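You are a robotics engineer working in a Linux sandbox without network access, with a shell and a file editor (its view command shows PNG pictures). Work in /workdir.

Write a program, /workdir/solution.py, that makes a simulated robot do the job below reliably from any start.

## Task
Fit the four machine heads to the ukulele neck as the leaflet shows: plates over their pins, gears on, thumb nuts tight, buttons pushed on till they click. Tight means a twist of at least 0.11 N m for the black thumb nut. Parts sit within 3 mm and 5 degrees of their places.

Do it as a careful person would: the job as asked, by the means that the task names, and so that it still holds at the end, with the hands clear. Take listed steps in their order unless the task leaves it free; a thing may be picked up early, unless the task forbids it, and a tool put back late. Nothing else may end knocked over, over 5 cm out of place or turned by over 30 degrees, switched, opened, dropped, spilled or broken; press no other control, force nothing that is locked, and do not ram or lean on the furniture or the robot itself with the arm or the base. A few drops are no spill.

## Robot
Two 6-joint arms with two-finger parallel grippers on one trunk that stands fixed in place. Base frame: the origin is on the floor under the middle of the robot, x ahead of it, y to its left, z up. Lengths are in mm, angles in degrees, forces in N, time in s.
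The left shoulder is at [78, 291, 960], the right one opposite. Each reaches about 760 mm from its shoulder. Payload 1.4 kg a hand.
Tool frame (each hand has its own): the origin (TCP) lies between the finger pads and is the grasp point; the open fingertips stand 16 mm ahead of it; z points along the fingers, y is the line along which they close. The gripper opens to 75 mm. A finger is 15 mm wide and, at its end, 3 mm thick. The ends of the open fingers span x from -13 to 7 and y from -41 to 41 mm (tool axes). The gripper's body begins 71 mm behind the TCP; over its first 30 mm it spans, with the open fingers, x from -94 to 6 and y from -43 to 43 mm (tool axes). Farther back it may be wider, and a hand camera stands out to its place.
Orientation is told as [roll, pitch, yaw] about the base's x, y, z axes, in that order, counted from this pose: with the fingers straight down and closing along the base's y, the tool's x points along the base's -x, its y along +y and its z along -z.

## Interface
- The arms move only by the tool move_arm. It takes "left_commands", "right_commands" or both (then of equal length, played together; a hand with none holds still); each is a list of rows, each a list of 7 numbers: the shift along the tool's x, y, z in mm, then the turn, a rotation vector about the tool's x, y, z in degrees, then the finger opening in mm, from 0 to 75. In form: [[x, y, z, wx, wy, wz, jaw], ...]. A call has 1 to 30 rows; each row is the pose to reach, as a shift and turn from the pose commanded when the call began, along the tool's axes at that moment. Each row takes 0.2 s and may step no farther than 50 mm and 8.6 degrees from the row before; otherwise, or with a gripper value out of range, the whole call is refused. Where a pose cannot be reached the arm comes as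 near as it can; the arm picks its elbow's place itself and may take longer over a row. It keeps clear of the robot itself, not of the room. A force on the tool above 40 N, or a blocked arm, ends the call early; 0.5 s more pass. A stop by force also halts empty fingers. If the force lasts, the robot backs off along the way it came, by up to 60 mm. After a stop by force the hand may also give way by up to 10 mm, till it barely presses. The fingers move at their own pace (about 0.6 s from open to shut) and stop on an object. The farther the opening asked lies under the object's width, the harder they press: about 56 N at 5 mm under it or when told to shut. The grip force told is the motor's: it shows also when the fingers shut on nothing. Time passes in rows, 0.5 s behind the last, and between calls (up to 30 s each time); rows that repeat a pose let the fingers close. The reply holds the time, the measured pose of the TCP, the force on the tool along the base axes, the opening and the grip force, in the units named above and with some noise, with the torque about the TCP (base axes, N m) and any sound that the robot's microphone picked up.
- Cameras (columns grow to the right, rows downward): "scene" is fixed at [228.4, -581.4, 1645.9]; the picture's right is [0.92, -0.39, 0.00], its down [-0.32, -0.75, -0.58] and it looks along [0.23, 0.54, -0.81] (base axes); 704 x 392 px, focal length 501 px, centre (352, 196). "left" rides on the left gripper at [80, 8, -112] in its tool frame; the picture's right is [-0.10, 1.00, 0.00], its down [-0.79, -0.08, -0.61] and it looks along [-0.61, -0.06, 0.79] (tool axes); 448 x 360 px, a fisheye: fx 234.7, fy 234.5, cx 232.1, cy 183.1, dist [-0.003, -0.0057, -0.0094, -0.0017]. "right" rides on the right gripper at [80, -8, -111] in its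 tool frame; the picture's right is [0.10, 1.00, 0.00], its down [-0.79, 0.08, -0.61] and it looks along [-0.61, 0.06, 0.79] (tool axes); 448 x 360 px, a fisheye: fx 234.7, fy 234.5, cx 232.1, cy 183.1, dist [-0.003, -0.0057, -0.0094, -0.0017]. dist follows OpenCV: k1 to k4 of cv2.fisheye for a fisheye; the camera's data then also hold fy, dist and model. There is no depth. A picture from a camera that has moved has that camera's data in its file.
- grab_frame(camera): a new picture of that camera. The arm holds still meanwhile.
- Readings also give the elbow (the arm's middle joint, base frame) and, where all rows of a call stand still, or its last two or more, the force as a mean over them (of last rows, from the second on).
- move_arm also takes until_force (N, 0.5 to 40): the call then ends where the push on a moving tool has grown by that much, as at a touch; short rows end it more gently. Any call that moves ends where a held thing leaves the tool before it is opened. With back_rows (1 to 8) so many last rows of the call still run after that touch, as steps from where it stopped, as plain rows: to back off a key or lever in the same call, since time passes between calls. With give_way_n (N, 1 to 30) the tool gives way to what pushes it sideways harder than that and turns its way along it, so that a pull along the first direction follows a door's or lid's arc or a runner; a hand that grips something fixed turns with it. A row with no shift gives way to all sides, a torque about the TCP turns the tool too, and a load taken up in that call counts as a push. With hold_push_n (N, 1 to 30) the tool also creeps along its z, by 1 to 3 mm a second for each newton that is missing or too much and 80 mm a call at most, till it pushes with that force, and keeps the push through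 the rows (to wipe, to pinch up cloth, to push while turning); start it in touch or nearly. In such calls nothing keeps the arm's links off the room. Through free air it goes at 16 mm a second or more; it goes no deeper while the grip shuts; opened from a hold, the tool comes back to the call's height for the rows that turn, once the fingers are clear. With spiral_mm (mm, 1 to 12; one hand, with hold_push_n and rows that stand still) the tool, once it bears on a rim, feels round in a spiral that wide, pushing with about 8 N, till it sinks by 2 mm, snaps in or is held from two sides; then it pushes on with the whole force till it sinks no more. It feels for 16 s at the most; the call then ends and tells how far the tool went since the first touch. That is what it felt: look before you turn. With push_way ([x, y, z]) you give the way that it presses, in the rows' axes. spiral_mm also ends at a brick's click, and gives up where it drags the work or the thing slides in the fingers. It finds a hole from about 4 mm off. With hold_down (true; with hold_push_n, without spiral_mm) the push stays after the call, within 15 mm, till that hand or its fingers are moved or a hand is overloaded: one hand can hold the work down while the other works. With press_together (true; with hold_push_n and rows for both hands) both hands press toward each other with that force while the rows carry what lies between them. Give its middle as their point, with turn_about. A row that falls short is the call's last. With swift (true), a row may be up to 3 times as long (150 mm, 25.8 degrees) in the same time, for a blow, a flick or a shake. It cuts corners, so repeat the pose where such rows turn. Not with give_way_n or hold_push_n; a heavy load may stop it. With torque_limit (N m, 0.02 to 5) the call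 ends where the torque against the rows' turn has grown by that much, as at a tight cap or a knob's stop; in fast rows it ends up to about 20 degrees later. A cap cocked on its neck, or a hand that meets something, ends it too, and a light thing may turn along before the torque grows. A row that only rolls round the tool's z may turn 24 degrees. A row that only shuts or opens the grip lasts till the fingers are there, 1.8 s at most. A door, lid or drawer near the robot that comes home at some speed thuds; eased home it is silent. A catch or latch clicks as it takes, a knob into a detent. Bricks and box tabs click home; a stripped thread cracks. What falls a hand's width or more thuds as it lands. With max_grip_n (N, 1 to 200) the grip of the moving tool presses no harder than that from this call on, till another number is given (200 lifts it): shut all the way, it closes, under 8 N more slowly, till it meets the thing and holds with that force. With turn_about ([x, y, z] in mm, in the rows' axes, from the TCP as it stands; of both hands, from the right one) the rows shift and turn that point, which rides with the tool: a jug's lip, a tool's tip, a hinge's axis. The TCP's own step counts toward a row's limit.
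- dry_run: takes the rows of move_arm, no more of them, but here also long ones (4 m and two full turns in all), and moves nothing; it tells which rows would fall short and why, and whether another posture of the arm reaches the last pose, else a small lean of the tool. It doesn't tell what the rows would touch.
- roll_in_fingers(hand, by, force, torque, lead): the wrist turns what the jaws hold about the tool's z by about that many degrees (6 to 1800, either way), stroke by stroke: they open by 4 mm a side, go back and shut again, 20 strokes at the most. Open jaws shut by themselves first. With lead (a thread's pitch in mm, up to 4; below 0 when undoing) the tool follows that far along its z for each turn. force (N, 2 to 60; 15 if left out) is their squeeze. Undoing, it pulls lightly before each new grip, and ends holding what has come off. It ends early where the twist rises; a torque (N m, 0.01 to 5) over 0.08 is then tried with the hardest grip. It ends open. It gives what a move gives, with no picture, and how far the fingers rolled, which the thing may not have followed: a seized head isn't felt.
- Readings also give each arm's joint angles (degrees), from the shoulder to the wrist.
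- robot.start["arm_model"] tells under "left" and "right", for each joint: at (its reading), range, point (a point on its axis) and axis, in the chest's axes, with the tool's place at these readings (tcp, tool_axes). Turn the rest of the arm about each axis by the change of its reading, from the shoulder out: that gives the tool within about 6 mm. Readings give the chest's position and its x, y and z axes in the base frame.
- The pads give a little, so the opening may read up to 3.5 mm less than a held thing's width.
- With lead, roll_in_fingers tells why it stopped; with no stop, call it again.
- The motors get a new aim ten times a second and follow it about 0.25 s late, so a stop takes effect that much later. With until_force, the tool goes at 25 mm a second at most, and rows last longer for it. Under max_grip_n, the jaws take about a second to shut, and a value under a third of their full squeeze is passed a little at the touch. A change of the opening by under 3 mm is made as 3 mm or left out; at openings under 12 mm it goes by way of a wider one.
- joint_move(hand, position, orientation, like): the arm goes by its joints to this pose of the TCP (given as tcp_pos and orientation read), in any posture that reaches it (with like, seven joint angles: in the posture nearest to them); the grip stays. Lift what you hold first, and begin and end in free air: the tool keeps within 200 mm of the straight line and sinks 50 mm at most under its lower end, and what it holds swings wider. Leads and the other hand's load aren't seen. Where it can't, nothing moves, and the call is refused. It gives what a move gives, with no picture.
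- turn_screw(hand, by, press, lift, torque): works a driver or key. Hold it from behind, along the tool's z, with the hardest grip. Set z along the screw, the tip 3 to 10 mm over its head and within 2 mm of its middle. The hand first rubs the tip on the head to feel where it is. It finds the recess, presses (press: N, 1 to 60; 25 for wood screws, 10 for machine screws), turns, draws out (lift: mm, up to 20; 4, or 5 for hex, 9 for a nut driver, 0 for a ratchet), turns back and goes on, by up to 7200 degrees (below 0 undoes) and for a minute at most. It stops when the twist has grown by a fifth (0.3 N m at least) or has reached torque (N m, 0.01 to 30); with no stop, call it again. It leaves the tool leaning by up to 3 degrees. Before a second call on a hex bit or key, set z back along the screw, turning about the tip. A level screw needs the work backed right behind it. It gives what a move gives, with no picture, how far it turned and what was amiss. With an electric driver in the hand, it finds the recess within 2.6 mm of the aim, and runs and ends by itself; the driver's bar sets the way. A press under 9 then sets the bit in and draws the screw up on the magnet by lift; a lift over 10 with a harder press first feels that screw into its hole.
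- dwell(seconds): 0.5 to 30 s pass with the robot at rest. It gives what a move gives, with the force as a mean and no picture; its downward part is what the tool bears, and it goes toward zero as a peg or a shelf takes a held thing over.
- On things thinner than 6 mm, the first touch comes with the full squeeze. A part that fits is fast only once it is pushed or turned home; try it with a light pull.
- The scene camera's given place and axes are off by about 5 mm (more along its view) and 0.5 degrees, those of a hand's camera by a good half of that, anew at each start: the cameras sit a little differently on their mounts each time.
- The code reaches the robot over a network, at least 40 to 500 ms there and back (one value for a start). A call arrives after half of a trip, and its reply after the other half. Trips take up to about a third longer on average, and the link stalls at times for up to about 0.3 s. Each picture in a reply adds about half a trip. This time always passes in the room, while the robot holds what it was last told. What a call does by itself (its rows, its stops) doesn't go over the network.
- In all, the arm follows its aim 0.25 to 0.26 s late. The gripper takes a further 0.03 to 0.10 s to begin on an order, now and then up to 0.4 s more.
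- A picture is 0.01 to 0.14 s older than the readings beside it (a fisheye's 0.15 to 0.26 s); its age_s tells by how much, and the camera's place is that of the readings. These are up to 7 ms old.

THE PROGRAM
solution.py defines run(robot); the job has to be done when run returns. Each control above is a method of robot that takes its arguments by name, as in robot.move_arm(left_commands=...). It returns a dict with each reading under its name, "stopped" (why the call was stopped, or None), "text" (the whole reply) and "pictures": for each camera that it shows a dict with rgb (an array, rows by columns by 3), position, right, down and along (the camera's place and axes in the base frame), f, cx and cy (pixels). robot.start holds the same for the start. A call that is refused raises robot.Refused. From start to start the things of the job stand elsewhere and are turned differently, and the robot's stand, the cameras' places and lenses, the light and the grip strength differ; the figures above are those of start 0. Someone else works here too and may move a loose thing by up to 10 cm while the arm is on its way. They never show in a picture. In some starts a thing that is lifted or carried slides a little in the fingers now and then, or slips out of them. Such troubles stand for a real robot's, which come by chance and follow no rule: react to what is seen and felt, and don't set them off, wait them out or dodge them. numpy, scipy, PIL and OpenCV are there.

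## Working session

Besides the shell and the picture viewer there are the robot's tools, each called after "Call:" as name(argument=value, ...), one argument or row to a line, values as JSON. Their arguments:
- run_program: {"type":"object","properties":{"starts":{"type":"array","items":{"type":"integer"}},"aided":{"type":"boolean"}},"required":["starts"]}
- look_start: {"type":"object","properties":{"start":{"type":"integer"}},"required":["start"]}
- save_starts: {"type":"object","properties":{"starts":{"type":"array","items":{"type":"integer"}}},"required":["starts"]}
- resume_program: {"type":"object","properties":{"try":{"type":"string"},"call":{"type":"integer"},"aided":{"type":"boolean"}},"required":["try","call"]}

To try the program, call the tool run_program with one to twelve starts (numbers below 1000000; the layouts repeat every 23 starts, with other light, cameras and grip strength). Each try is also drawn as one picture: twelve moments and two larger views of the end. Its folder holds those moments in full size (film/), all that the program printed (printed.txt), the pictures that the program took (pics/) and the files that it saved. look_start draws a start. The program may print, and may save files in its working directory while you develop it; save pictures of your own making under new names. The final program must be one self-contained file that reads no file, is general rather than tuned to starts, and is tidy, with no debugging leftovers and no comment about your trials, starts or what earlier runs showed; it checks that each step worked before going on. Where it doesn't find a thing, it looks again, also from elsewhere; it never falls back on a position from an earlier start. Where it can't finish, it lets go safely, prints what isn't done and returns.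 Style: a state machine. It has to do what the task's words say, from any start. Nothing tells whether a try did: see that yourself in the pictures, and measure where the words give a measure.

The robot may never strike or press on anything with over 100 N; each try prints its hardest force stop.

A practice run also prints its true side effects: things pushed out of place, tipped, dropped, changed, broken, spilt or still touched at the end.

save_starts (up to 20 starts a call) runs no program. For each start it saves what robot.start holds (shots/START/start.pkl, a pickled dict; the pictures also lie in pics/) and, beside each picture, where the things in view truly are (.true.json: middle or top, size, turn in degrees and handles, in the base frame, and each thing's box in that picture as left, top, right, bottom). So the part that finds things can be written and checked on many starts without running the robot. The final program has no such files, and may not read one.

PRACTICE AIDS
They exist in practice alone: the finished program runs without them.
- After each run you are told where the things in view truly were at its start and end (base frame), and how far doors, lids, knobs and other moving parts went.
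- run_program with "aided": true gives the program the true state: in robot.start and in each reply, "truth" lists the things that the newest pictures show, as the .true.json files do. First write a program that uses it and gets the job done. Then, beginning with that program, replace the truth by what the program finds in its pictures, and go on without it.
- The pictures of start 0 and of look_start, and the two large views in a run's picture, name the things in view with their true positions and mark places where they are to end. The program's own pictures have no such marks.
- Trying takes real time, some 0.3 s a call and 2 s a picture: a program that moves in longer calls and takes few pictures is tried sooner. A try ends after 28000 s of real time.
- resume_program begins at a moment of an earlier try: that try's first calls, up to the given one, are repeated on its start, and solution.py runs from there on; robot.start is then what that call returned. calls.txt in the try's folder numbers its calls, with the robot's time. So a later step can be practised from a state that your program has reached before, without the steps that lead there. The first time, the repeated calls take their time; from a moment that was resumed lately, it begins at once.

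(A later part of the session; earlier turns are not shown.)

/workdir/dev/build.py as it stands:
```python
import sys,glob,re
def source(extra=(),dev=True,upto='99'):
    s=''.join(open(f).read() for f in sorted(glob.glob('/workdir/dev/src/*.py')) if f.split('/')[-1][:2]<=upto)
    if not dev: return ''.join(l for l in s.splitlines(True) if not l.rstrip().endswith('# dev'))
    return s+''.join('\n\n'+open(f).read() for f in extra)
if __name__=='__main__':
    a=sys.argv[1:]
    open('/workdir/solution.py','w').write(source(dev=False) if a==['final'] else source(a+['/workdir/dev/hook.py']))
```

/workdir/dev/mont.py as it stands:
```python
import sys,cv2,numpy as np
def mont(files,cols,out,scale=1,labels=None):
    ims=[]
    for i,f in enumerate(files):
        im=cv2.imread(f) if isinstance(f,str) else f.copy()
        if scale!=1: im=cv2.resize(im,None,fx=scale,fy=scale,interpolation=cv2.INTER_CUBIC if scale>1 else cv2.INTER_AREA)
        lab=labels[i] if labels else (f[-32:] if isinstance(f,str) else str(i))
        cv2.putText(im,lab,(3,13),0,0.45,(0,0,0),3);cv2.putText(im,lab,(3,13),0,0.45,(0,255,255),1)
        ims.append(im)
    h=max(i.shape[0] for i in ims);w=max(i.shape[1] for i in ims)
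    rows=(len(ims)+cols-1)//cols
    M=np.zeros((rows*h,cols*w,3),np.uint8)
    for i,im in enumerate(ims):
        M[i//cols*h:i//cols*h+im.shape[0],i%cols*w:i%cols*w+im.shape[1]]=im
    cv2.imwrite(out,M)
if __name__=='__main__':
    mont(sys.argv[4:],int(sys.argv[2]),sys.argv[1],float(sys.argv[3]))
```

```bash
cd /workdir && cat dev/src/65_room.py dev/src/70_shop.py
```

```text
# ----------------------------------------------------------------------------------- the room

def box_distance(points, low, high):
    over = np.maximum(np.subtract(low, points), points - high)
    return np.linalg.norm(np.maximum(over, 0), axis=-1) + np.minimum(over.max(-1), 0)


def hand_balls(gap):
    """Balls (x, y, z, radius) that cover the hand; the first eight are the fingers' ends."""
    ends = [(5.5, 1.5, 15, 1.5), (-3, 1.5, 15, 1.5), (4, 3, 0, 3), (-16, 2.5, 0, 3)]
    roots = [(1, 6, -20, 6), (-35, 5, -20, 6), (-3, 10, -42, 10), (-32, 9, -42, 10), (-62, 8, -42, 10),
             (-5, 12, -62, 12), (-45, 12, -62, 12), (-83, 12, -62, 12)]
    ridges = [(4.5, 5.5, -10, 2), (4.5, 9.5, -21, 2), (4.5, 13.5, -31, 2), (4.5, 17, -41, 2), (-47, 5, -28, 3), (-72, 7, -44, 4)]
    fingers = [(x, way * (gap / 2 + y), z, r) for x, y, z, r in ends + roots + ridges for way in (-1, 1)]
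    body = [(x, y, -86, 17) for x in (-10, -44, -78) for y in (-30, 30)]
    return np.array(fingers + body + [(-44, 0, -125, 34), (-44, 0, -170, 40), (30, 0, -140, 12), (86, 0, -119, 24)], float)


class Heights:
    """How high things stand on the bench, carved out of the views that show it bare.

    Shiny things mirror the bench in their flanks, so up to some height a top alone counts too."""

    CELL, CORNER, CELLS = 3.0, np.array([0.0, -750.0]), (310, 500)
    LEVELS = np.array([4, 12, 22, 33, 44, 54, 64, 74, 95, 130, 180, 240.0])
    SHINY = 75

    def __init__(self, shop):
        self.floor = shop.bench.pose[2, 3]
        self.cells = self.CORNER + self.CELL * grid(*map(np.arange, self.CELLS))
        standing = np.ones(len(self.cells), bool)
        beyond_platform = box_distance(self.cells, PLATFORM.corners.min(0)[:2], PLATFORM.corners.max(0)[:2]) > 45
        self.layers, self.known = [], self.under(shop.loose(KINDS, 0.6))
        for level in self.LEVELS:
            points = np.c_[self.cells, np.full(len(self.cells), self.floor + level)]
            seen, clear, bare = sum(self.votes(view, points[standing], shop) for view in shop.survey)
            if not self.layers:
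                self.bare = ((bare >= 1) & (bare >= 0.7 * seen)).reshape(self.CELLS)
                _, patches, sizes, _ = cv2.connectedComponentsWithStats(
                    cv2.morphologyEx(self.bare.astype(np.uint8), cv2.MORPH_CLOSE, np.ones((15, 15), np.uint8)))
                self.top = (patches > 0) & (sizes[patches, cv2.CC_STAT_AREA] > 2000)
            standing[standing] = (seen > 0) & (clear < 0.25 * seen)
            layer = standing & beyond_platform
            if 20 < level < self.SHINY:
                over = self.top.ravel() & beyond_platform
                layer[over] |= self.floating(shop, points[over])
            self.layers.append(cv2.morphologyEx(layer.reshape(self.CELLS).astype(np.uint8), cv2.MORPH_OPEN, np.ones((3, 3), np.uint8)))
        self.leave_out([])

    def under(self, parts):
        near = [np.linalg.norm(self.cells - part.middle[:2], axis=1) < part.shape.radius + 7 for part in parts]
        return np.any(near + [np.zeros(len(self.cells), bool)], axis=0).reshape(self.CELLS)

    def behind(self, view, points):
        """Where the rays through the points meet the bench."""
        eye = view.camera[:3, 3]
        return eye + (points - eye) * (eye[2] - self.floor) / np.maximum(eye[2] - points[:, 2:], 1)

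    def votes(self, view, points, shop):
        """A view's votes, with the known parts counted as bare bench."""
        votes = view.votes(points, shop)
        return np.maximum(votes, votes[0] * self.at(self.known, self.behind(view, points)))

    def floating(self, shop, points):
        """Which points hide the bench from several views and lie in front of it in hardly any."""
        seen = clear = hiding = 0
        for view in shop.survey:
            votes = self.votes(view, points, shop)
            seen, clear = seen + votes[0], clear + votes[1]
            hiding = hiding + (votes[0] > votes[1]) * self.at(self.top, self.behind(view, points))
        return (hiding >= 2) & (seen >= 3) & (clear < 0.2 * seen)

    def leave_out(self, parts):
        """Parts are kept track of one by one, so their places count as bare here."""
        near = self.under(parts)
        self.bare |= near
        for layer in self.layers[:4]:
            layer[near] = 0
        self.distances = np.dstack([self.spread(1 - layer) for layer in self.layers])

    def spread(self, free):
        return np.minimum(cv2.distanceTransform(free.astype(np.uint8), cv2.DIST_L2, 5) * self.CELL, 300)

    def at(self, table, points):
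        index = np.clip(np.round((points[..., :2] - self.CORNER) / self.CELL), 0, np.subtract(self.CELLS, 1)).astype(int)
        return table[index[..., 0], index[..., 1]]

    def distance(self, points):
        tops = self.floor + np.append(self.LEVELS[1:], 300)
        return np.hypot(self.at(self.distances, points), np.maximum(points[..., 2:] - tops, 0)).min(-1)


def unscreened(shop, eye, points, beyond=1.0, margin=2):
    """Which rays from the eye to the points, drawn out that many times, miss the platform, the neck and the leaflet."""
    free = np.ones(len(points), bool)
    for shape, pose, doubt in ((PLATFORM, np.eye(4), 12), (NECK, shop.neck.pose, 0), (LEAFLET, shop.leaflet.pose, 4)):
        into = inverse(pose)
        for solid in shape.body[:2]:
            free[free] = solid.entry(carry(into, eye), carry(into, points[free]), margin + doubt) > beyond
    return free


class View:
    """A picture with the readings that belong to it."""

    def __init__(self, picture, arm):
        self.picture, self.model, self.q = picture, arm.model, arm.model.q
        self.fingers = finger_shape(round(arm.gap, 1))

    def cameras(self, x):
        return self.model.camera_poses(x, self.q)

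    @property
    def camera(self):
        return self.cameras(self.model.belief.mean)

    def open_pixels(self):
        """Where the picture shows the room and not the hand."""
        pixels = grid(*map(np.arange, self.picture.size // 4)) * 4 + 1.5
        into = inverse(self.model.pose_at(self.q)) @ self.camera
        hidden = self.fingers.hides(into[:3, 3], carry(into, 400 * self.picture.rays(pixels)), 2.5)
        mask = (self.picture.shows(pixels) & ~hidden).reshape(self.picture.size // 4).T
        return cv2.resize(mask.astype(np.float32), self.picture.size.tolist(), interpolation=cv2.INTER_NEAREST)

    def colours(self, points):
        """The colours that the picture has at points of the room, and which of them it shows."""
        pixels = self.picture.project(carry(inverse(self.camera), points))
        return sample(self.picture.colour, pixels), sample(self.open_pixels, pixels) > 0.5

    def detail(self):
        """The picture's small dark and light marks."""
        bright = self.picture.colour[..., 2]
        marks = np.clip(cv2.GaussianBlur(bright, (0, 0), 1.2) - cv2.GaussianBlur(bright, (0, 0), 6), -0.2, 0.2)
        return marks * cv2.erode(self.open_pixels, np.ones((13, 13), np.uint8))

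    def votes(self, points, shop):
        """For each point: seen; seen in front of the bench or the floor; seen in front of the bench."""
        colour, shown = self.colours(points)
        shown &= np.linalg.norm(points - self.camera[:3, 3], axis=1) < 650
        shown[shown] = unscreened(shop, self.camera[:3, 3], points[shown], 3)
        bare = likeness("bench", colour) > 0.5
        floor = (colour[:, 0] > 0.1) & (colour[:, 1] > 0.15)
        return np.array([shown, shown & (bare | floor), shown & bare], int)


class Shop:
    """What is known about the bench and both arms, with the means to look and to move safely."""

    def __init__(self, robot):
        self.robot, self.belief = robot, Filter()
        self.arms = [Arm(robot, self.belief, side) for side in SIDES]
        self.bench_colours = {side: [np.array([0.2, 0.44, 4.8])] for side in SIDES}
        self.bench = self.neck = self.leaflet = self.heights = None
        self.parts, self.landmarks, self.survey, self.fitted = [], [], [], set()
        self.random = np.random.default_rng(0)

    def other(self, arm):
        return self.arms[1 - self.arms.index(arm)]

    def nearest_first(self, place):
        return sorted(self.arms, key=lambda arm: np.linalg.norm(arm.linkage.foot - place))

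    def loose(self, kinds, trust=0.4):
        return [part for part in self.parts if part.kind in kinds and part.parent is self.bench and part.trust > trust]

    def part_at(self, place, kind):
        near = [part for part in self.parts if np.linalg.norm(part.middle - place) < 20]
        return next((part for part in near if part.parent is self.bench or part.kind == kind), None)

    def on_headstock(self, points):
        local = carry(inverse(self.neck.pose), points)
        return (self.beside_neck(points) < 0) & (local[..., 1] > -100) & (local[..., 2] > -15)

    def on_bench(self, part):
        return part.parent is self.bench and not self.on_headstock(part.middle)

    # ---- looking

    def look(self, arm):
        """Take a picture and set the hand's pose right by the neck and the gears on it, if they show."""
        data = self.robot.grab_frame(camera=arm.side)["pictures"][arm.side]
        colours = self.bench_colours[arm.side]
        leeway = np.array([0.025, 0.045, 0.35]) if len(colours) > 6 else np.inf
        picture = Picture(data, np.median(colours[-1:] if len(colours) < 3 else colours[1:16], axis=0), leeway)
        colours.append(picture.bench_colour)
        view = View(picture, arm)
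        view.anchored = self.neck is not None and self.measure(view, self.neck, 0.45, 40)
        near = [part for part in self.landmarks if np.linalg.norm(part.middle - view.camera[:3, 3]) < 220]
        view.anchored |= sum(self.measure(view, part, 0.65, 25) for part in near) > 1
        return view

    def tracker(self, view, shape, thing=None):
        into = inverse(view.camera)
        screens = [(view.fingers, into @ view.model.pose_at(view.q)), (PLATFORM, into)]
        screens += [(other.shape, into @ other.pose) for other in [self.neck, self.leaflet] + self.parts
                    if other is not None and other is not thing]
        return Tracker(view.picture, shape, screens)

    def measure(self, view, thing, support=0.5, count=12, slack=None):
        """Correct the estimates by a thing's outline. False if the picture doesn't bear it out.

        The slack tells how far the thing may have shifted since it was last seen."""
        shapes = {self.bench: LYING_SHAPES, self.neck: SEATED_SHAPES}.get(thing.parent, LIFTED_SHAPES)
        shape = thing.shape if thing.is_tipped else shapes.get(thing.kind, thing.shape)
        return self.take_in(self.tracker(view, shape, thing), thing, support, count, slack,
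                            lambda x: inverse(view.cameras(x)) @ thing.poses(x))

    def shows(self, view, thing):
        """Whether enough of a thing's outline should be in a view."""
        return len(self.tracker(view, thing.shape, thing).outline(inverse(view.camera) @ thing.pose)[0]) >= 25

    def measure_fingers(self, view):
        return self.take_in(Tracker(view.picture, view.fingers, []), None, 0.6, 40, None,
                            lambda x: inverse(view.cameras(x)) @ view.model.true_poses(x, view.q))

    def take_in(self, tracker, thing, support, count, slack, function):
        expected, slope = self.belief.linearise(function)
        cov = slope @ self.belief.cov @ slope.T
        sighting, shifted = tracker.find(expected, cov), False
        if slack is not None:
            wide = cov + np.diag(np.square(slack))
            other = tracker.find(expected, wide)
            shifted = (other.support > sighting.support + np.interp(other.support, (0.5, 0.7), (0.4, 0.15))
                       or other.support > 0.8 and other.snugness > sighting.snugness + 0.12)
            if shifted:
                sighting, cov = other, wide
        off = twist_of(inverse(expected) @ sighting.pose)
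        surprise = np.sqrt(off @ np.linalg.solve(cov + 1e-3 * np.eye(6), off))
        good = sighting.support >= support and sighting.count >= count and surprise < 7
        trace("sight", (thing.kind if thing else "fingers") + "*" * bool(shifted), tracker, sighting, off, cov, surprise, good)  # dev
        if good:
            if shifted:
                self.belief.loosen(thing, slack)
            self.belief.update(function, sighting.pose, sighting.information, sighting.pull)
        return good

    def note_touch(self, thing, point, base, level):
        """A point of a hand or of what it holds rests at a level of the bench's or the neck's frame."""
        def place(x):
            return frame(carry(inverse(base.poses(x)) @ thing.poses(x), point))

        seen = place(self.belief.mean)
        trace("touch", seen[2, 3] - level)  # dev
        seen[2, 3] = level
        self.belief.update(place, seen, np.diag([0, 0, 1 / 0.4 ** 2, 0, 0, 0]), np.zeros(6))

    # ---- keeping clear

    def distances(self, points):
        """From points to the nearest obstacle but the arms, the bench's top, the neck and the loose parts."""
        found = [box_distance(points, PLATFORM.corners.min(0), PLATFORM.corners.max(0)) - 8]
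        if self.leaflet is not None:
            local = carry(inverse(self.leaflet.pose @ spin(1, 30)), points)
            found.append(box_distance(local, (0, -210, -100), (150, 210, 297)))
        if self.heights is not None:
            found.append(self.heights.distance(points))
        return np.min(found, axis=0)

    def beside_neck(self, points):
        """How far points lie beside the neck and its cradle, seen from above."""
        local = carry(inverse(self.neck.pose), points)[..., :2]
        head = (local @ HEADSTOCK_SIDES[:, :2].T + HEADSTOCK_SIDES[:, 2]).max(-1)
        return np.minimum(head, box_distance(local, (-30, -400), (30, 90)))

    def from_neck(self, points, coming=()):
        """From points to the bench, the neck and its posts, and to the shafts and buttons that it has or that are coming."""
        local, beside = carry(inverse(self.neck.pose), points), self.beside_neck(points)
        over = local[..., 2] - 4 * (local[..., 1] < -100)
        found = [np.hypot(np.maximum(beside, 0), np.maximum(over, 0)) + np.minimum(np.maximum(beside, over), 0),
                 box_distance(local, (-36, -45, 0), (36, 45, 21)), local[..., 2] + NECK_HEIGHT]
        for seat in range(len(SEATS)):
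            on_shaft = carry(inverse(SEATS[seat]), local) - (0, SHAFT_Y, SHAFT_Z)
            for kind, corners in (("plate", [(SHAFT_END, -6, -6), (0, 6, 6)]), ("button", [(-57, -14, -5), (-30, 14, 5)])):
                if kind in coming or (kind, seat) in self.fitted:
                    found.append(box_distance(on_shaft, *corners))
        return np.min(found, axis=0)

    def is_roofed(self, part, poses, coming):
        """For each pose of a part on the bench, whether the headstock, a shaft or a button is over it."""
        points = carry(poses, part.shape.dots)
        points[..., 2] = self.neck.pose[2, 3] + SHAFT_Z
        return (self.beside_neck(points).min(-1) < -4) | (self.from_neck(points, coming).min(-1) < 2)

    def overlap(self, shape, pose):
        """How deep a shape at a pose would reach into the headstock or into what is fitted to it."""
        points = carry(pose, shape.dots)
        depths = [NECK.solids[0].depth(carry(inverse(raised(self.neck.pose, 1)), points))]
        for part in self.parts:
            if part.parent is self.neck:
                depths += [solid.depth(carry(inverse(part.pose), points)) for solid in part.shape.body]
                depths += [solid.depth(carry(inverse(pose) @ part.pose, part.shape.dots)) for solid in shape.body]
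        return np.concatenate(depths).max()

    def crowding(self, hands, gap, skip):
        """For each pose of a hand, whether the ends of its fingers meet something that stands on the headstock."""
        ends, met = carry(hands, grid((6.7, 1, -4), (-gap / 2 - 2, gap / 2 + 2), [15])), False
        for thing in [self.neck] + [part for part in self.parts if part.parent is self.neck and part is not skip]:
            local = carry(inverse(thing.pose), ends)
            for solid in thing.shape.solids:
                if solid.corners[:, 2].max() > 5:
                    met = met | (solid.depth(local) > -0.5).any(-1)
        return met

    def clearance(self, arm, q, gap, skip=None, working=False, coming=()):
        """The least room round the hand in each posture. At work, the fingers' ends may touch down."""
        balls = hand_balls(gap)
        if arm.held is not None and not working:
            load = carry(arm.held.seen_from(arm.model), arm.held.shape.dots)
            balls = np.vstack([balls, np.pad(load, ((0, 0), (0, 1)))])
        points = carry(arm.model.pose_at(q), balls[:, :3])
        room = self.distances(points)
        if not working:
            other = self.other(arm)
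            elbow, wrist, tool = other.linkage.links(other.model.q)
            for ball in (*np.linspace(elbow[:3, 3], wrist[:3, 3], 4), *carry(tool, [(-44, 0, -150), (-44, 0, -50), (60, 0, -115)])):
                room = np.minimum(room, np.linalg.norm(points - ball, axis=-1) - 85)
        shoulder = carry(frame(arm.linkage.foot) @ spin(2, q[..., 0]), (arm.linkage.offset, 0, 0))
        elbow, wrist = (link[..., :3, 3] for link in arm.linkage.links(q)[:2])
        for share, radius in ((-0.1, 75), (0.25, 55), (0.5, 50)):
            room = np.minimum(room, np.linalg.norm(points - (shoulder + share * (elbow - shoulder))[..., None, :], axis=-1) - radius)
        if self.neck is not None:
            below = self.from_neck(points, coming)
            if working:
                ends = points[..., :8, :]
                below[..., :8] = np.where(ends[..., 2] > self.neck.pose[2, 3] - 5, 99, self.beside_neck(ends))
            room = np.minimum(room, below)
        for part in self.parts:
            if part is not skip and part is not arm.held and part.parent is self.bench:
                local = carry(inverse(part.pose), points)
                room = np.minimum(room, box_distance(local, part.shape.corners.min(0), part.shape.corners.max(0)))
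        forearm = self.distances(np.stack([wrist, (3 * wrist + elbow) / 4], -2)) - 42
        return np.minimum((room - balls[:, 3]).min(-1), forearm.min(-1))

    def travel(self, arm, goal, jaw=None, settle=True):
        """Go to a true pose of the hand, rising and drawing in as far as the way needs."""
        if self.clearance(arm, arm.model.q, arm.gap) < 2:
            arm.lift(25)
        start, end = arm.aimed_joints, arm.model.joints_for(arm.within_reach(goal))
        gap = max(arm.gap, jaw or 0)
        need = min(22.0, self.clearance(arm, np.array([start, end]), gap).min() - 1.5)
        routes = []
        for rise, draw in itertools.product((0, 30, 60, 100, 150, 220), (0, 40, 100)):
            top = min(arm.pose[2, 3], goal[2, 3]) + rise
            vias = [self.drawn_in(arm, q, top, draw) for q in (start, end)]
            stops = [start, *vias, end]
            route = np.concatenate([np.linspace(a, b, count) for a, b, count in zip(stops, stops[1:], (9, 24, 9))])
            if arm.linkage.spare(route).min() > min(3, arm.linkage.spare(np.array([start, end])).min() - 0.1):
                room = self.clearance(arm, route, gap)
                short = max(need - room.min(), 0) + max(22 - room[13:-13].min(), 0) * ramp(np.abs(end - start).max(), 5, 12)
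                routes.append((30 * short + rise + draw, stops[1:]))
                if short == 0 and draw == 0:
                    break
        if not routes:
            raise Trouble("no way leads there")
        arm.move(min(routes, key=lambda route: route[0])[1], jaw, settle)

    @staticmethod
    def drawn_in(arm, q, top, draw):
        pose = arm.linkage.pose(q)
        pose[:2, 3] -= draw * unit(pose[:2, 3] - arm.linkage.foot[:2])
        pose[2, 3] += max(top - arm.model.pose_at(q)[2, 3], 0)
        return arm.linkage.joints(pose)

    def park(self, arm):
        swing = 12 * np.sign(arm.linkage.foot[1])
        goal = lookout(arm, swing, 240, 50, 0)
        if np.linalg.norm(arm.pose[:3, 3] - goal[:3, 3]) > 30:
            self.travel(arm, goal, settle=False)


def hand_pose(place, heading, tilt, point=TIP):
    """The hand with a point of it at a place, the fingers leaning toward a heading and closing level."""
    return frame(place) @ spin(2, heading) @ spin(1, 180 - np.asarray(tilt, float)) @ frame(-np.asarray(point))


def lookout(arm, swing, out, up, tilt, turn=0):
    """A pose told from the arm's own shoulder."""
    place = carry(frame(arm.linkage.foot) @ spin(2, swing) @ frame(np.stack(np.broadcast_arrays(out, 0, up), -1)), (0, 0, 0))
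    return hand_pose(place, np.add(swing, turn), tilt, (0, 0, 0))
```

```bash
cd /workdir && cat dev/src/73_parts.py && cat dev/mock.py && cat dev/x_slide.py dev/x_guard.py && cat dev/t12.py
```

```text
# ------------------------------------------------------------------------------- finding parts

@dataclass
class Find:
    """A loose part that the pictures show."""
    kind: str
    shape: Shape
    pose: np.ndarray
    support: float = 0.0
    snugness: float = 0.0

    @property
    def middle(self):
        return carry(self.pose, self.shape.middle)


# For each kind: the radius that it fills on the bench and the ring round it that it leaves free.
BLOBS = {"plate": (14, 30, 36), "gear": (9, 16, 21), "nut": (7, 14, 19), "button": (10, 18, 23)}


def blobs(shop, views, kind, centre, reach, level):
    """Places at a level where the views have a patch of this kind's colour and size, best first."""
    steps = span(reach + 40, 2.0)
    cells = grid(centre[0] + steps, centre[1] + steps, [level + (2 if kind == "plate" else 5)])
    total, count = np.zeros((2, len(cells)), np.float32)
    for view in views:
        near = np.flatnonzero(np.linalg.norm(cells - view.camera[:3, 3], axis=1) < 600)
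        colour, shown = view.colours(cells[near])
        weight = shown * unscreened(shop, view.camera[:3, 3], cells[near]) * (300 / np.linalg.norm(cells[near] - view.camera[:3, 3], axis=1)) ** 4
        if kind == "plate":
            total[near] += weight * (1 - likeness("bench", colour)) * (1 - likeness("wood", colour)) * ramp(colour[:, 1], 0.08, -0.02)
        else:
            total[near] += weight * likeness(SHAPES[kind].solids[0].material, colour)
        count[near] += weight
    share, seen = ((value / (count + 0.01)).reshape(len(steps), -1) for value in (total, count))
    inner, low, high = BLOBS[kind]
    radii = np.linalg.norm(grid(span(high, 2.0), span(high, 2.0)), axis=1).reshape(len(span(high, 2.0)), -1)
    disc, ring = ((mask / mask.sum()).astype(np.float32) for mask in (radii <= inner, (radii >= low) & (radii <= high)))
    merit = cv2.filter2D(share, -1, disc) / np.maximum(cv2.filter2D(seen, -1, disc), 0.8) - cv2.filter2D(share, -1, ring)
    peaks = np.flatnonzero((merit > 0.3) & (merit == cv2.dilate(merit, np.ones((inner + 1, inner + 1), np.uint8))))
    peaks = peaks[np.abs(cells[peaks, :2] - centre[:2]).max(1) <= reach]
    return cells[peaks[np.argsort(-merit.ravel()[peaks])]]


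def likely_places(shop, views, kind, centre, reach):
    """Where a part of a kind may lie: on the bench round a place, or fallen on the headstock."""
    low = blobs(shop, views, kind, centre, reach, shop.bench.pose[2, 3])
    behind_leaflet = box_distance(carry(inverse(shop.leaflet.pose), low)[:, :2], (0, -210), (999, 210)) < 0
    over_top = shop.heights.at(shop.heights.spread(~shop.heights.top), low) < 25
    taken, high = [part.middle for part in shop.parts if part.kind == kind and part.parent is shop.neck], []
    for level in (2, 12):
        for place in blobs(shop, views, kind, shop.neck.pose[:3, 3], 100, shop.neck.pose[2, 3] + level):
            if shop.on_headstock(place) and all(np.linalg.norm((place - other)[:2]) > 11 for other in taken + high):
                high.append(place)
    return [*low[(shop.beside_neck(low) > -4) & over_top & ~behind_leaflet][:14], *high[:5]]


def fit_lying(trackers, poses, turns):
    """The pose on the bench, near one of those given, that suits the pictures best, and its sightings."""
    shifts = np.pad(grid(span(5, 1.7), span(5, 1.7)), ((0, 0), (0, 4)))
    cov, fits = np.diag(np.square([2.5, 2.5, 0.5, 0.1, 0.1, 8 * turns])), []
    for pose in best_trials(trackers[:2], poses, shifts)[:5]:
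        sightings = [(tracker.fit(into @ pose, into @ pose, cov, (3, 2, 1.5)), into) for tracker, into in trackers]
        sightings = [(sighting, twist_of(inverse(into @ pose) @ sighting.pose)) for sighting, into in sightings if sighting.count >= 12]
        if sightings:
            twist = np.average([twist for _, twist in sightings], axis=0, weights=[sighting.count ** 2 for sighting, _ in sightings])
            fits.append((pose @ twisted(twist * (1, 1, 0, 0, 0, 1)), [sighting for sighting, _ in sightings]))
    return fits


def fit_perched(trackers, poses, turns):
    """Like fit_lying on the headstock, where a part may lean and lie high. Only all pictures together tell its depth."""
    shifts = np.pad(grid(span(9, 3), span(9, 3), (0, 4, 8, 12, 16)), ((0, 0), (0, 3)))
    random, fits = np.random.default_rng(0), []
    for pose in best_trials(trackers, poses, shifts)[:2]:
        spread = np.diag(np.square([2.5, 2.5, 3, 12, 12, 10 * turns]))
        for _ in range(4):
            twists = random.multivariate_normal(np.zeros(6), spread, 300, check_valid="ignore")
            best = twists[np.argsort(-sum(tracker.scores(into @ pose, twists) for tracker, into in trackers))[:20]]
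            pose, spread = pose @ twisted(best.mean(0)), np.cov(best.T) + 0.1 * spread
        cov = np.diag(np.square([0.8, 0.8, 0.8, 3, 3, 3 * turns]))
        for _ in range(2):
            sightings = [tracker.fit(into @ pose, into @ pose, cov, (3, 2, 1.5)) for tracker, into in trackers]
            pull = sum(sighting.information @ twist_of(inverse(into @ pose) @ sighting.pose) - sighting.pull
                       for sighting, (_, into) in zip(sightings, trackers))
            pose = pose @ twisted(np.linalg.solve(np.eye(6) + cov @ sum(sighting.information for sighting in sightings), cov @ pull))
        fits.append((pose, sightings))
    return fits


def best_trials(trackers, poses, shifts):
    """Each pose moved by the shift that suits the pictures best, the best pose first."""
    merits = np.array([sum(tracker.scores(into @ pose, shifts, 2.0) for tracker, into in trackers) for pose in poses])
    return (poses @ twisted(shifts[merits.argmax(1)]))[np.argsort(-merits.max(1))]


def identify(shop, views, kind, place, shape):
    """Fit a shape with its origin near a place, in the nearest views that show it."""
    known, perched = shop.part_at(place, kind), shop.on_headstock(place)
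    views = sorted((view for view in views if view.colours(place[None])[1][0] and (view.anchored or not perched)), key=lambda view: (
        not unscreened(shop, view.camera[:3, 3], place[None] + (0, 0, 2))[0], np.linalg.norm(view.camera[:3, 3] - place)))
    trackers = [(shop.tracker(view, shape, known), inverse(view.camera)) for view in views[:4]]
    yaws = np.arange(0, 180, 15) if shape is TIPPED_SHAPES.get(kind) else np.arange(0, 360, 360 if KINDS[kind].is_round else 10)
    poses = flat(*place[:2], (shop.neck if perched else shop.bench).pose[2, 3]) @ spin(2, yaws)
    finds = [Find(kind, shape, flat(*place))]
    for pose, sightings in (fit_perched if perched else fit_lying)(trackers, poses, len(yaws) > 1) if trackers else []:
        if perched and shop.overlap(shape, pose) > 3:
            continue
        marks = [(sighting.support, sighting.snugness) for sighting in sightings]
        finds.append(Find(kind, shape, pose, *np.average(marks, axis=0, weights=[sighting.count ** 2 + 1 for sighting in sightings])))
    return max(finds, key=lambda find: find.snugness)


def appraise(shop, views, kind, place):
    """Like identify. What has newly come to a place may lie on its side; what a taller cap fits better is no nut."""
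    find = identify(shop, views, kind, place, SHAPES[kind])
    if kind in TIPPED_SHAPES and find.support < 0.9 and (shop.on_headstock(place) or shop.heights.at(shop.heights.bare, place)):
        tipped = identify(shop, views, kind, place, TIPPED_SHAPES[kind])
        if tipped.snugness > find.snugness + 0.08 and tipped.support > 0.6:
            find = tipped
    if kind == "nut" and not shop.on_headstock(place) and identify(shop, views, kind, place, TALL_CAP).snugness > find.snugness:
        find.support *= 0.33
    return find


def detect(shop, views, kinds, centre, reach):
    """The parts that the views show round a place, the surest first, no two in one spot."""
    finds = [appraise(shop, views, kind, place) for kind in kinds for place in likely_places(shop, views, kind, centre, reach)]
    kept = []
    for find in sorted(finds, key=lambda find: -find.support):
        if find.support > (0.6 if shop.on_headstock(find.middle) else 0.3) and all(np.linalg.norm(find.middle - other.middle) > 22 for other in kept):
            kept.append(find)
    return kept
"state machine on a kinematic fake robot with stubbed vision: catches slips of the pen and planning dead ends"
import lib,sys,random
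from lib import *
L=int(sys.argv[1]);P=float(sys.argv[2]) if len(sys.argv)>2 else 0;verbose=len(sys.argv)>3
rnd=random.Random(L)
shop=load_shop(L)
if L==0:
    for k,xy in (('gear',(593,-110)),('nut',(597,26))):
        p=Thing(shop.belief,k,SHAPES[k],shop.bench,flat(*xy),np.zeros(6));p.trust=.8;shop.parts.append(p)
real=[p for k in KINDS for p in sorted(shop.loose([k]),key=lambda p:-p.trust)[:4]]
class Fake:
    class Refused(Exception): pass
    def __init__(s): s.start=shop.robot.start;s.r={k:v for k,v in s.start.items() if k!='pictures'};s.r['stopped']=None;s.rows=0;s.pose={a:read_pose(s.start,a) for a in SIDES};s.strokes=0
    def move_arm(s,**k):
        side='left' if 'left_commands' in k else 'right';rows=np.array(k[side+'_commands']);s.rows+=len(rows)+4
        s.pose[side]=p=s.pose[side]@twisted(rows[-1,:6]);r=dict(s.r)
        r[side+'_tcp_pos']=p[:3,3];r[side+'_orientation']=Rotation.from_matrix((p@spin(1,-180))[:3,:3]).as_euler('xyz',degrees=True)
        r[side+'_finger_gap']=max(rows[-1,6],KINDS[job.part.kind].width-1.5) if job.part is not None and STATE not in('slide_out','make_room') else rows[-1,6]
        r[side+'_wrist_torque']=[0,0,.3 if STATE=='tighten' or job.turner and job.turner.turned>2200 else 0];r['heard']='snap';r[side+'_force']=[0,0,2.];r['stopped']='force' if rnd.random()<P/25 else None
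        if r['stopped'] and rnd.random()<.3: r[side+'_finger_gap']=0
        s.r=r;return r
robot=Fake();shop.robot=robot
for a in shop.arms: a.robot=robot
job=Job.__new__(Job);lib.Shop=lambda r:shop;Job.__init__(job,robot)
STATE=''
def note(*a):
    global STATE
    if a[0]=='STATE': STATE=a[1]
    if a[0]=='PLAN': print(f'{a[1]}{a[2]}',a[3][:2].round().astype(int),f'{a[4][0]}{a[6]:.0f}{"" if a[7] else "via"}:{a[8]:.0f}/{a[9]:.0f}',end=' | ' if not verbose else '\n',flush=True)
    elif a[0] in('SLIDE','LEAFLET','PUSH AT'): print(a[0],*[np.round(x) if x is not None else x for x in a[1:]],end=' | ')
    elif a[0]=='shaft gap': print('S',end=' ')
    elif verbose and a[0]=='STATE': print(' >',a[1])
lib.note=note
class V: anchored=True
lib.survey=lambda s:None;lib.take_stock=lambda *a:[]
type(shop).look=lambda s,arm:V()
type(shop).measure=lambda s,*a,**k:rnd.random()>P
type(shop).shows=lambda s,*a:True
type(shop).note_touch=lambda *a:None
lib.confirm=lambda s,v,p,d=1:rnd.random()>P
def look_round(s,kinds,c,reach,enough):
    found=[p for p in s.loose(kinds,.5)];enough(found);return found
lib.look_round=look_round
def sight(s):
    s.nut.local=s.seat@frame((0,0,10+max(6-s.turned/360,0)));s.plate.put(shop.neck,s.seat@spin(2,3*(s.pauses==0)),ON_PIN)
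NutTurner.sight=sight
lib.Heights=lambda s:s.heights
ButtonPusher.is_captive=(lambda f:lambda s:f(s) or True)(ButtonPusher.is_captive)
Arm.strain=lambda s,*a:np.zeros(6)
t=time.time();print('LAYOUT',L);job.run();print(f'sim {robot.rows*.2:.0f} cpu {time.time()-t:.0f}')
_choose=Job.choose;_toe=toehold_costs;_after=Job.after_trouble
_todo=[6.3,0,6.3,None,-6.3,4.45]
def after_trouble(self,state):
    self.n=getattr(self,'n',0)+1
    return self.report if self.n>8 else _after(self,state)
def choose(self):
    global toehold_costs
    shop=self.shop
    if _LOG[-1][2].get('t',0)>1500: return self.finish
    nxt=_choose(self)
    if nxt==self.make_room or self.aside: return nxt
    self.aside=True;self.step=self.steps['nut',0]
    tipped=[p for p in shop.loose(KINDS,.55) if p.is_tipped and p.balks<4]
    if tipped:
        self.part=tipped[0];note('X right it');return self.approach
    if not _todo: return self.finish
    d=_todo.pop(0)
    nuts=[p for p in self.likeliest('nut') if not p.is_tipped]
    self.part=part=min(nuts,key=lambda p:taking_costs(shop,p).min()-min(shop.beside_neck(p.middle),90)/20+3*p.balks)
    def costs(part,aside,shifts):
        c=10*np.abs(np.linalg.norm(shifts,axis=1)-50)
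        if d is None: return c+(100 if aside.any() else 0)
        return c+5*np.abs(-unit(shifts)@aside-d)+(0 if aside.any() else 100)
    toehold_costs=costs;self.plan=plan_slide(shop,part);toehold_costs=_toe
    note('X slide',d,part.middle,self.plan.shift,self.plan.aside,self.plan.cost)
    part.balks=0
    return self.slide_out if self.plan.arm else self.choose
Job.choose=choose;Job.after_trouble=after_trouble
_after=Job.after_trouble;_choose=Job.choose
def _guard(self):
    t=_LOG[-1][2].get('t',0)
    return getattr(self,'n',0)>8 or t>4200
def after_trouble(self,state):
    self.n=getattr(self,'n',0)+1
    return self.report if _guard(self) else _after(self,state)
def choose(self):
    return self.finish if _guard(self) else _choose(self)
Job.after_trouble=after_trouble;Job.choose=choose
"nips at cramped round parts"
from lib import *
for L in map(int,sys.argv[1:]):
    shop=load_shop(L)
    if L==0:
        for k,xy in (('nut',(53,17)),('gear',(53,-126))):
            p=Thing(shop.belief,k,SHAPES[k],shop.bench,shop.neck.seen_from(shop.bench)@flat(*xy,-NECK_HEIGHT),np.zeros(6));p.trust=.8;shop.parts.append(p)
    shop.heights.leave_out(shop.loose(KINDS,.6))
    for k in ('gear','nut'):
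      for p in sorted(shop.loose([k]),key=lambda p:-p.trust)[:4]:
        plain=taking_costs(shop,p).min()
        if plain<=15: continue
        loc=carry(inverse(shop.neck.pose),p.middle);t=time.time();n=plan_nip(shop,p);g=n.grasp;t=time.time()-t
        q=g.arm.model.joints_for(np.array([g.pose(p),raised(g.pose(p),17),raised(g.pose(p),35)]))
        print(f'L{L}',k,p.middle[:2].round(),'local',loc[:2].round(),'beside',shop.beside_neck(p.middle).round(),'plain',plain.round(),'nip',round(n.cost),
              g.arm.side,g.turn,g.tilt,g.cant,g.beyond,'room',shop.clearance(g.arm,q,g.opening,p,True).min().round(1),'spare',g.arm.linkage.spare(q).min().round(),f'{t:.0f}s') if np.isfinite(n.cost) else print(f'L{L}',k,p.middle[:2].round(),'local',loc[:2].round(),'plain',plain.round(),'no nip')
```

```bash
cd /workdir && cat dev/src/20_shapes.py && cat dev/ed.py
```

```text
# -------------------------------------------------------------------------------------- shapes

class Solid:
    """A convex lump. Its material says what its outline looks like; None only hides things."""

    def __init__(self, corners, material):
        hull = ConvexHull(corners)
        self.corners, self.material, self.planes = corners, material, hull.equations
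        self.middle = corners.mean(0)
        face, k = np.nonzero(hull.neighbors > np.arange(len(hull.simplices))[:, None])
        self.faces = face, hull.neighbors[face, k]
        self.starts = corners[hull.simplices[face, (k + 1) % 3]]
        self.runs = corners[hull.simplices[face, (k + 2) % 3]] - self.starts

    def outline(self, eye, step):
        """Points on the outline as the eye sees it, and their outward normals."""
        facing = self.planes @ np.append(eye, 1) > 0
        rim = facing[self.faces[0]] != facing[self.faces[1]]
        starts, runs = self.starts[rim], self.runs[rim]
        lengths = np.linalg.norm(runs, axis=1)
        ends = np.cumsum(lengths)
        along = np.arange(step / 2, lengths.sum(), step)
        edge = np.searchsorted(ends, along)
        points = starts[edge] + runs[edge] * (1 - (ends[edge] - along) / lengths[edge])[:, None]
        normals = unit(np.cross(runs[edge], points - eye))
        return points, normals * np.sign(((points - self.middle) * normals).sum(1))[:, None]

    def depth(self, points):
        """How deep points lie inside; below zero outside."""
        return -(points @ self.planes[:, :3].T + self.planes[:, 3]).max(-1)

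    def entry(self, eye, points, margin=0.0):
        """Where the rays to the points enter, as a share of the way; infinite if they miss."""
        rates = (points - eye) @ self.planes[:, :3].T
        shares = (margin - self.planes @ np.append(eye, 1)) / np.where(rates == 0, 1e-9, rates)
        first = np.where(rates < 0, shares, -9).max(1)
        last = np.where(rates >= 0, shares, 9).min(1)
        return np.where((first < last) & (last > 0), first, np.inf)


class Shape:
    """Solids, with round holes (x, y, radius) through the first, and bulk that has no clear edges."""

    def __init__(self, solids, holes=(), bulk=()):
        self.solids, self.holes, self.body = solids, holes, [*solids, *bulk]
        self.corners = np.vstack([solid.corners for solid in self.body])
        self.middle = (self.corners.min(0) + self.corners.max(0)) / 2
        self.radius = np.linalg.norm(self.corners - self.middle, axis=1).max()

    def dots(self):
        """Points all over the shape, a few millimetres apart."""
        points = np.vstack([solid.starts + share * solid.runs for solid in self.body for share in np.linspace(0, 1, 7)])
        points = points[np.argsort(-np.linalg.norm(points - self.middle, axis=1))]
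        return points[np.unique(np.round(points / 8), axis=0, return_index=True)[1]]

    def outline(self, eye, step):
        pieces = [(solid, *solid.outline(eye, step)) for solid in self.solids if solid.material]
        for x, y, radius in self.holes:
            ring, levels = circle(1, int(7 * radius / step) + 4), self.solids[0].corners[:, 2]
            rim = np.where(ring @ (eye[:2] - (x, y)) < 0, levels.min(), levels.max())
            pieces.append((self.solids[0], np.c_[(x, y) + radius * ring, rim], np.c_[-ring, np.zeros(len(ring))]))
        kept = []
        for solid, points, normals in pieces:
            clear = np.ones(len(points), bool)
            for other in self.solids:
                if other is not solid:
                    limit = np.inf if other.material in (solid.material, None) else 1
                    clear &= other.entry(eye, points + 0.6 * normals, 0.45) >= limit
            kept.append((points[clear], normals[clear], np.full(clear.sum(), solid.material, "U8")))
        return [np.concatenate(column) for column in zip(*kept)]

    def hides(self, eye, points, margin):
        rays = unit(points - eye)
        near = np.linalg.norm(np.cross(rays, self.middle - eye), axis=1) < self.radius + margin
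        hidden = np.zeros(len(points), bool)
        if near.any():
            for solid in self.body:
                hidden[near] |= solid.entry(eye, points[near], margin) < 1
        return hidden


def circle(radius, count=24):
    angles = np.arange(count) * 2 * np.pi / count
    return radius * np.c_[np.cos(angles), np.sin(angles)]


def prism(outline, low, high):
    return np.vstack([np.c_[outline, np.full(len(outline), z)] for z in (low, high)])


def box(xs, ys, zs):
    return grid(xs, ys, zs)


def lathe(profile, x=0.0, y=0.0):
    return np.vstack([np.c_[circle(radius) + (x, y), np.full(24, z)] for radius, z in profile])


def rod(radius, x0, x1, y, z):
    return lathe([(radius, x0), (radius, x1)], y, z)[:, [2, 0, 1]]


def mirrored(half):
    return np.array(half + [(x, -y) for x, y in half], float)


# The neck's frame lies on the headstock between the posts, with y toward the head's end. A part's
# frame lies on its underside. The seats are the plates' frames on the neck, in the leaflet's order.
NECK_HEIGHT = 49.8
SEATS = [flat(-23, 34), flat(-23, -34), flat(23, 34, 0, 180), flat(23, -34, 0, 180)]
TIP = np.array([1.2, 0, 16.3])
TOES = np.array([[6.7, 0, 17.6], [-4, 0, 17.6]])
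SHUT_TOES = np.array([(x, y, 17.6) for x in (6.7, -4) for y in (-2.5, 2.5)])
POST_HEIGHT = 17.8
SHOULDER = 10.1
PIN_Y = 15.7
PLATE_THICKNESS = 2.0
SHAFT_Y, SHAFT_Z, SHAFT_END = -16.8, 6.4, -39.5
HEADSTOCK = mirrored([(90, 0), (80.5, 42.5), (76, 46.5), (-61.5, 43.6), (-93.5, 22.6), (-110, 21)])[:, ::-1]
HEADSTOCK_SIDES = ConvexHull(HEADSTOCK[HEADSTOCK[:, 1] > -100]).equations
BUTTON = mirrored([(13.5, 6.1), (1.8, 13.4), (-1, 13.5), (-8, 12.4), (-11.2, 10.3), (-13, 7), (-13.5, 3)])

NECK = Shape(
    [Solid(prism(HEADSTOCK[HEADSTOCK[:, 1] > -100], -15.7, -1.2), "wood"),
     Solid(box((-23, 23), (-380, -92), (-23, 1)), None)]
    + [Solid(lathe([(3, 10.1), (3, 16.3), (2.2, POST_HEIGHT)], *seat[:2, 3]), "post") for seat in SEATS])
SHEET = carry(spin(1, 30), box((0, 3), (-210, 210), (0, 297)))
LEAFLET = Shape([Solid(SHEET, "paper")], bulk=[Solid(np.vstack([SHEET, box([190], (-210, 210), (0, 3))]), None)])
PLATFORM = Shape([Solid(box((-65, 165), (-412, 412), (850, 897)), None)])
SHAPES = {
    "plate": Shape(
        [Solid(box((-15.7, 15.7), (-22.7, 20.8), (0, PLATE_THICKNESS)), "steel"),
         Solid(box((-15.7, -12.7), (-21.6, -12), (0, 12.3)), "steel"),
         Solid(box((12.7, 15.7), (-21.6, -12), (0, 12.3)), "steel"),
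         Solid(rod(4, -12.7, 12.7, SHAFT_Y, SHAFT_Z), "steel"),
         Solid(rod(2.3, SHAFT_END, -15.7, SHAFT_Y, SHAFT_Z), "steel")],
        [(0, 0, 4.8), (0, PIN_Y, 2)]),
    "gear": Shape([Solid(lathe([(12.2, 0), (12.2, 8)]), "brass")]),
    "nut": Shape([Solid(lathe([(9.1, 0), (9.1, 10)]), "black")]),
    "button": Shape([Solid(prism(BUTTON, 8.7, 8.9), "ivory")], bulk=[Solid(prism(BUTTON, 0, 8.9), None)]),
}
# Flanks mirror what is round them. Close up, a gear is told by its top, a lifted button by its
# silhouette, and a nut on its post by its upper half.
LYING_SHAPES = {"gear": Shape([Solid(lathe([(12, 7.9), (12, 8)]), "face")], [(0, 0, 4.2)])}
LIFTED_SHAPES = {**LYING_SHAPES, "button": Shape([Solid(prism(BUTTON, 0, 8.9), "gloss")])}
SEATED_SHAPES = {**LIFTED_SHAPES, "nut": Shape([Solid(lathe([(9.1, 4), (9.1, 10)]), "black"), Solid(lathe([(9, 0), (9, 4)]), None)])}
TIPPED_SHAPES = {"gear": Shape([Solid(rod(12.2, -4, 4, 0, 12.2), "brass")]), "nut": Shape([Solid(rod(9.1, -5, 5, 0, 9.1), "black")])}
TALL_CAP = Shape([Solid(lathe([(9.1, 0), (9.1, 17)]), "black")])


@functools.cache
def finger_shape(gap):
    """Both fingers in the tool's frame, from sections of (z, back x, thickness)."""
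    pieces = [([(16.3, -4, 3), (7, -13.5, 4.5), (-10, -25.4, 7.35)], "finger"),
              ([(-10, -25.4, 7.35), (-35, -62, 17)], None), ([(-35, -62, 17), (-55, -94, 24), (-75, -94, 30)], None)]
    solids = []
    for way, (sections, material) in itertools.product((-1, 1), pieces):
        corners = [(x, way * (gap / 2 + y), z) for z, back, thickness in sections
                   for x, y in ((6.7, 0), (6.7, thickness), (back, 0), (back, thickness / 2))]
        solids.append(Solid(np.array(corners), material))
    return Shape(solids)
def sub(p,*pairs):
    import glob
    p=glob.glob('/workdir/dev/src/'+p+'*')[0];s=open(p).read()
    for a,b in zip(pairs[::2],pairs[1::2]):
        assert s.count(a)==1,(p,a,s.count(a));s=s.replace(a,b)
    open(p,'w').write(s)
def cut(p,a,b,new):
    import glob
    p=glob.glob('/workdir/dev/src/'+p+'*')[0];s=open(p).read()
    assert s.count(a)==1,(p,a,s.count(a));i=s.index(a);j=s.index(b,i+1) if b else len(s)
    open(p,'w').write(s[:i]+new+s[j:])
```

```bash
cd /workdir && grep -h "pick off" runs/02[89]_*/notes.txt | sed 's/.*pick off//' | tr -d '[]' | awk '{printf "%.1f ", sqrt($1*$1+$2*$2+$3*$3)}' | tr ' ' '\n' | sort -n | awk '{a[NR]=$1} END{print NR, a[int(NR/2)], a[int(NR*.9)], a[NR-2], a[NR-1], a[NR]}'; ls shots/20/pics; sed -n 1,60p dev/lib.py
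```

```text
184 1.0 1.9 2.8 3.1 3.3
000_left.json
000_left.png
000_left.true.json
000_right.json
000_right.png
000_right.true.json
000_scene.json
000_scene.png
000_scene.true.json
import os;os.environ.setdefault("OMP_NUM_THREADS","1");os.environ.setdefault("OPENBLAS_NUM_THREADS","1")
import sys,json,pickle,time,os,glob
sys.path.insert(0,'/workdir/dev')
from build import source
from mont import mont
_own=os.environ.get('SOL')
if _own: exec(compile(open(glob.glob(f'/workdir/runs/{_own}*')[0]+'/solution.py').read().split('import pickle as _pickle')[0],'own.py','exec'))
else: exec(compile(source(),'solution.py','exec'))
np.set_printoptions(suppress=True,precision=2,linewidth=190)
_LOG=[(0,0,{})]
def note(*a,**k): pass
def trace(*a,**k): pass
def overlay(rgb,uv,size=380,cols=None,half=None):
    m=(uv.min(0)+uv.max(0))/2;h=half or np.clip(np.ptp(uv,axis=0).max()/2+8,20,230);z=size/2/h
    M=np.array([[-z,0,size/2+z*m[0]],[0,-z,size/2+z*m[1]]]);im=cv2.warpAffine(np.ascontiguousarray(rgb[...,::-1]),M,(size,size),flags=cv2.INTER_CUBIC)
    for i,p in enumerate(uv@M[:,:2].T+M[:,2]):
        if cols is not False: cv2.circle(im,tuple((p*16).astype(int)),18,(0,255,0) if cols is None else cols[i],-1,cv2.LINE_AA,4)
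    return im
def show(tr,pose,size=380,half=None,dots=True):
    P,N,M=tr.outline(pose)
    rgb=(255*(tr.picture.light/255)**(1/2.2)).round().astype(np.uint8)
    if len(P)<2: return cv2.resize(rgb[::-1,::-1,::-1],(size,size))
    uv,n=tr.pixels(pose,P,N);d,w=tr.picture.edges(uv,n,M,1.5)
    return overlay(rgb,uv,size,dots and [(0,255,0) if a>.3 and abs(b)<1.2 else (255,0,255) for a,b in zip(w,d)],half)
def sheet(ims,cols=5,path='/workdir/out/m.png'):
    ims=list(ims)
    while len(ims)%cols and len(ims)>cols: ims.append(0*ims[0])
    cv2.imwrite(path,np.vstack([np.hstack(ims[i:i+cols]) for i in range(0,len(ims),cols)]))
def label(im,text):
    for k,t in enumerate(text.split('\n')): cv2.putText(im,t,(3,14+15*k),0,.45,(255,255,0),1,cv2.LINE_AA)
    return im
def cases(pattern='*',**want):
    return [c for f in sorted(glob.glob(f'/workdir/out/cases/{pattern}.pkl')) for c in pickle.load(open(f,'rb')) if all(c[k]==v for k,v in want.items())]
def case_tracker(c,shape):
    pic=Picture(dict(c['data'],rgb=cv2.imread(c['file'])[...,::-1].copy()),c['colour'],0)
    table=dict(SHAPES,NECK=NECK,LEAFLET=LEAFLET,PLATFORM=PLATFORM,fingers=finger_shape(round(c['gap'],1)))
    return Tracker(pic,shape,[(table[n],p) for n,p in c['screens']])
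def plot(series,size=(250,230),title='',lim=None):
    "series: list of (x,y) arrays"
    im=np.full((size[1],size[0],3),40,np.uint8);X=np.concatenate([np.ravel(s[0]) for s in series]);Y=np.concatenate([np.ravel(s[1]) for s in series])
    lo,hi=(np.array([X.min(),Y.min()]),np.array([X.max(),Y.max()])) if lim is None else map(np.array,lim)
    f=lambda x,y:np.c_[10+(x-lo[0])/(hi[0]-lo[0]+1e-9)*(size[0]-20),size[1]-10-(y-lo[1])/(hi[1]-lo[1]+1e-9)*(size[1]-45)].astype(np.int32)
    cv2.polylines(im,[f(np.array([lo[0],hi[0]]),np.zeros(2)),f(np.zeros(2),np.array([lo[1],hi[1]]))],False,(90,90,90))
    for (x,y),c in zip(series,itertools.cycle([(0,255,0),(0,160,255),(255,200,0),(255,0,255),(255,255,255),(0,0,255)])):
        p=f(np.asarray(x),np.asarray(y));cv2.polylines(im,[p],False,c,1,cv2.LINE_AA)
        for a in p: cv2.circle(im,tuple(map(int,a)),2,c,-1)
    cv2.rectangle(im,(0,0),size,(0,0,0),2)
    return label(im,f'{title}\nx {lo[0]:.1f}..{hi[0]:.1f} y {lo[1]:.2f}..{hi[1]:.2f}')
def load_shop(layout):
    "a shop as surveyed, without views"
    s=pickle.load(open(f'/workdir/out/shops/{layout}.pkl','rb'))
    class R: start=s['start']
    shop=Shop(R())
    for k,v in s['arms'].items(): shop.belief.mean[shop.belief.blocks[k]]=v
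    shop.bench=Thing(shop.belief,'bench',None,None,s['bench'],np.zeros(6))
    shop.neck=Thing(shop.belief,'neck',NECK,shop.bench,inverse(s['bench'])@s['neck'],np.zeros(6))
    shop.leaflet=Thing(shop.belief,'leaflet',LEAFLET,shop.bench,inverse(s['bench'])@s['leaflet'],np.zeros(6))
    for kind,pose,trust in s['parts']:
        p=Thing(shop.belief,kind,SHAPES[kind],shop.bench,inverse(s['bench'])@pose,np.zeros(6));p.trust=trust;shop.parts.append(p)
    shop.heights=Heights.__new__(Heights);shop.heights.__dict__.update(s['heights'])
```

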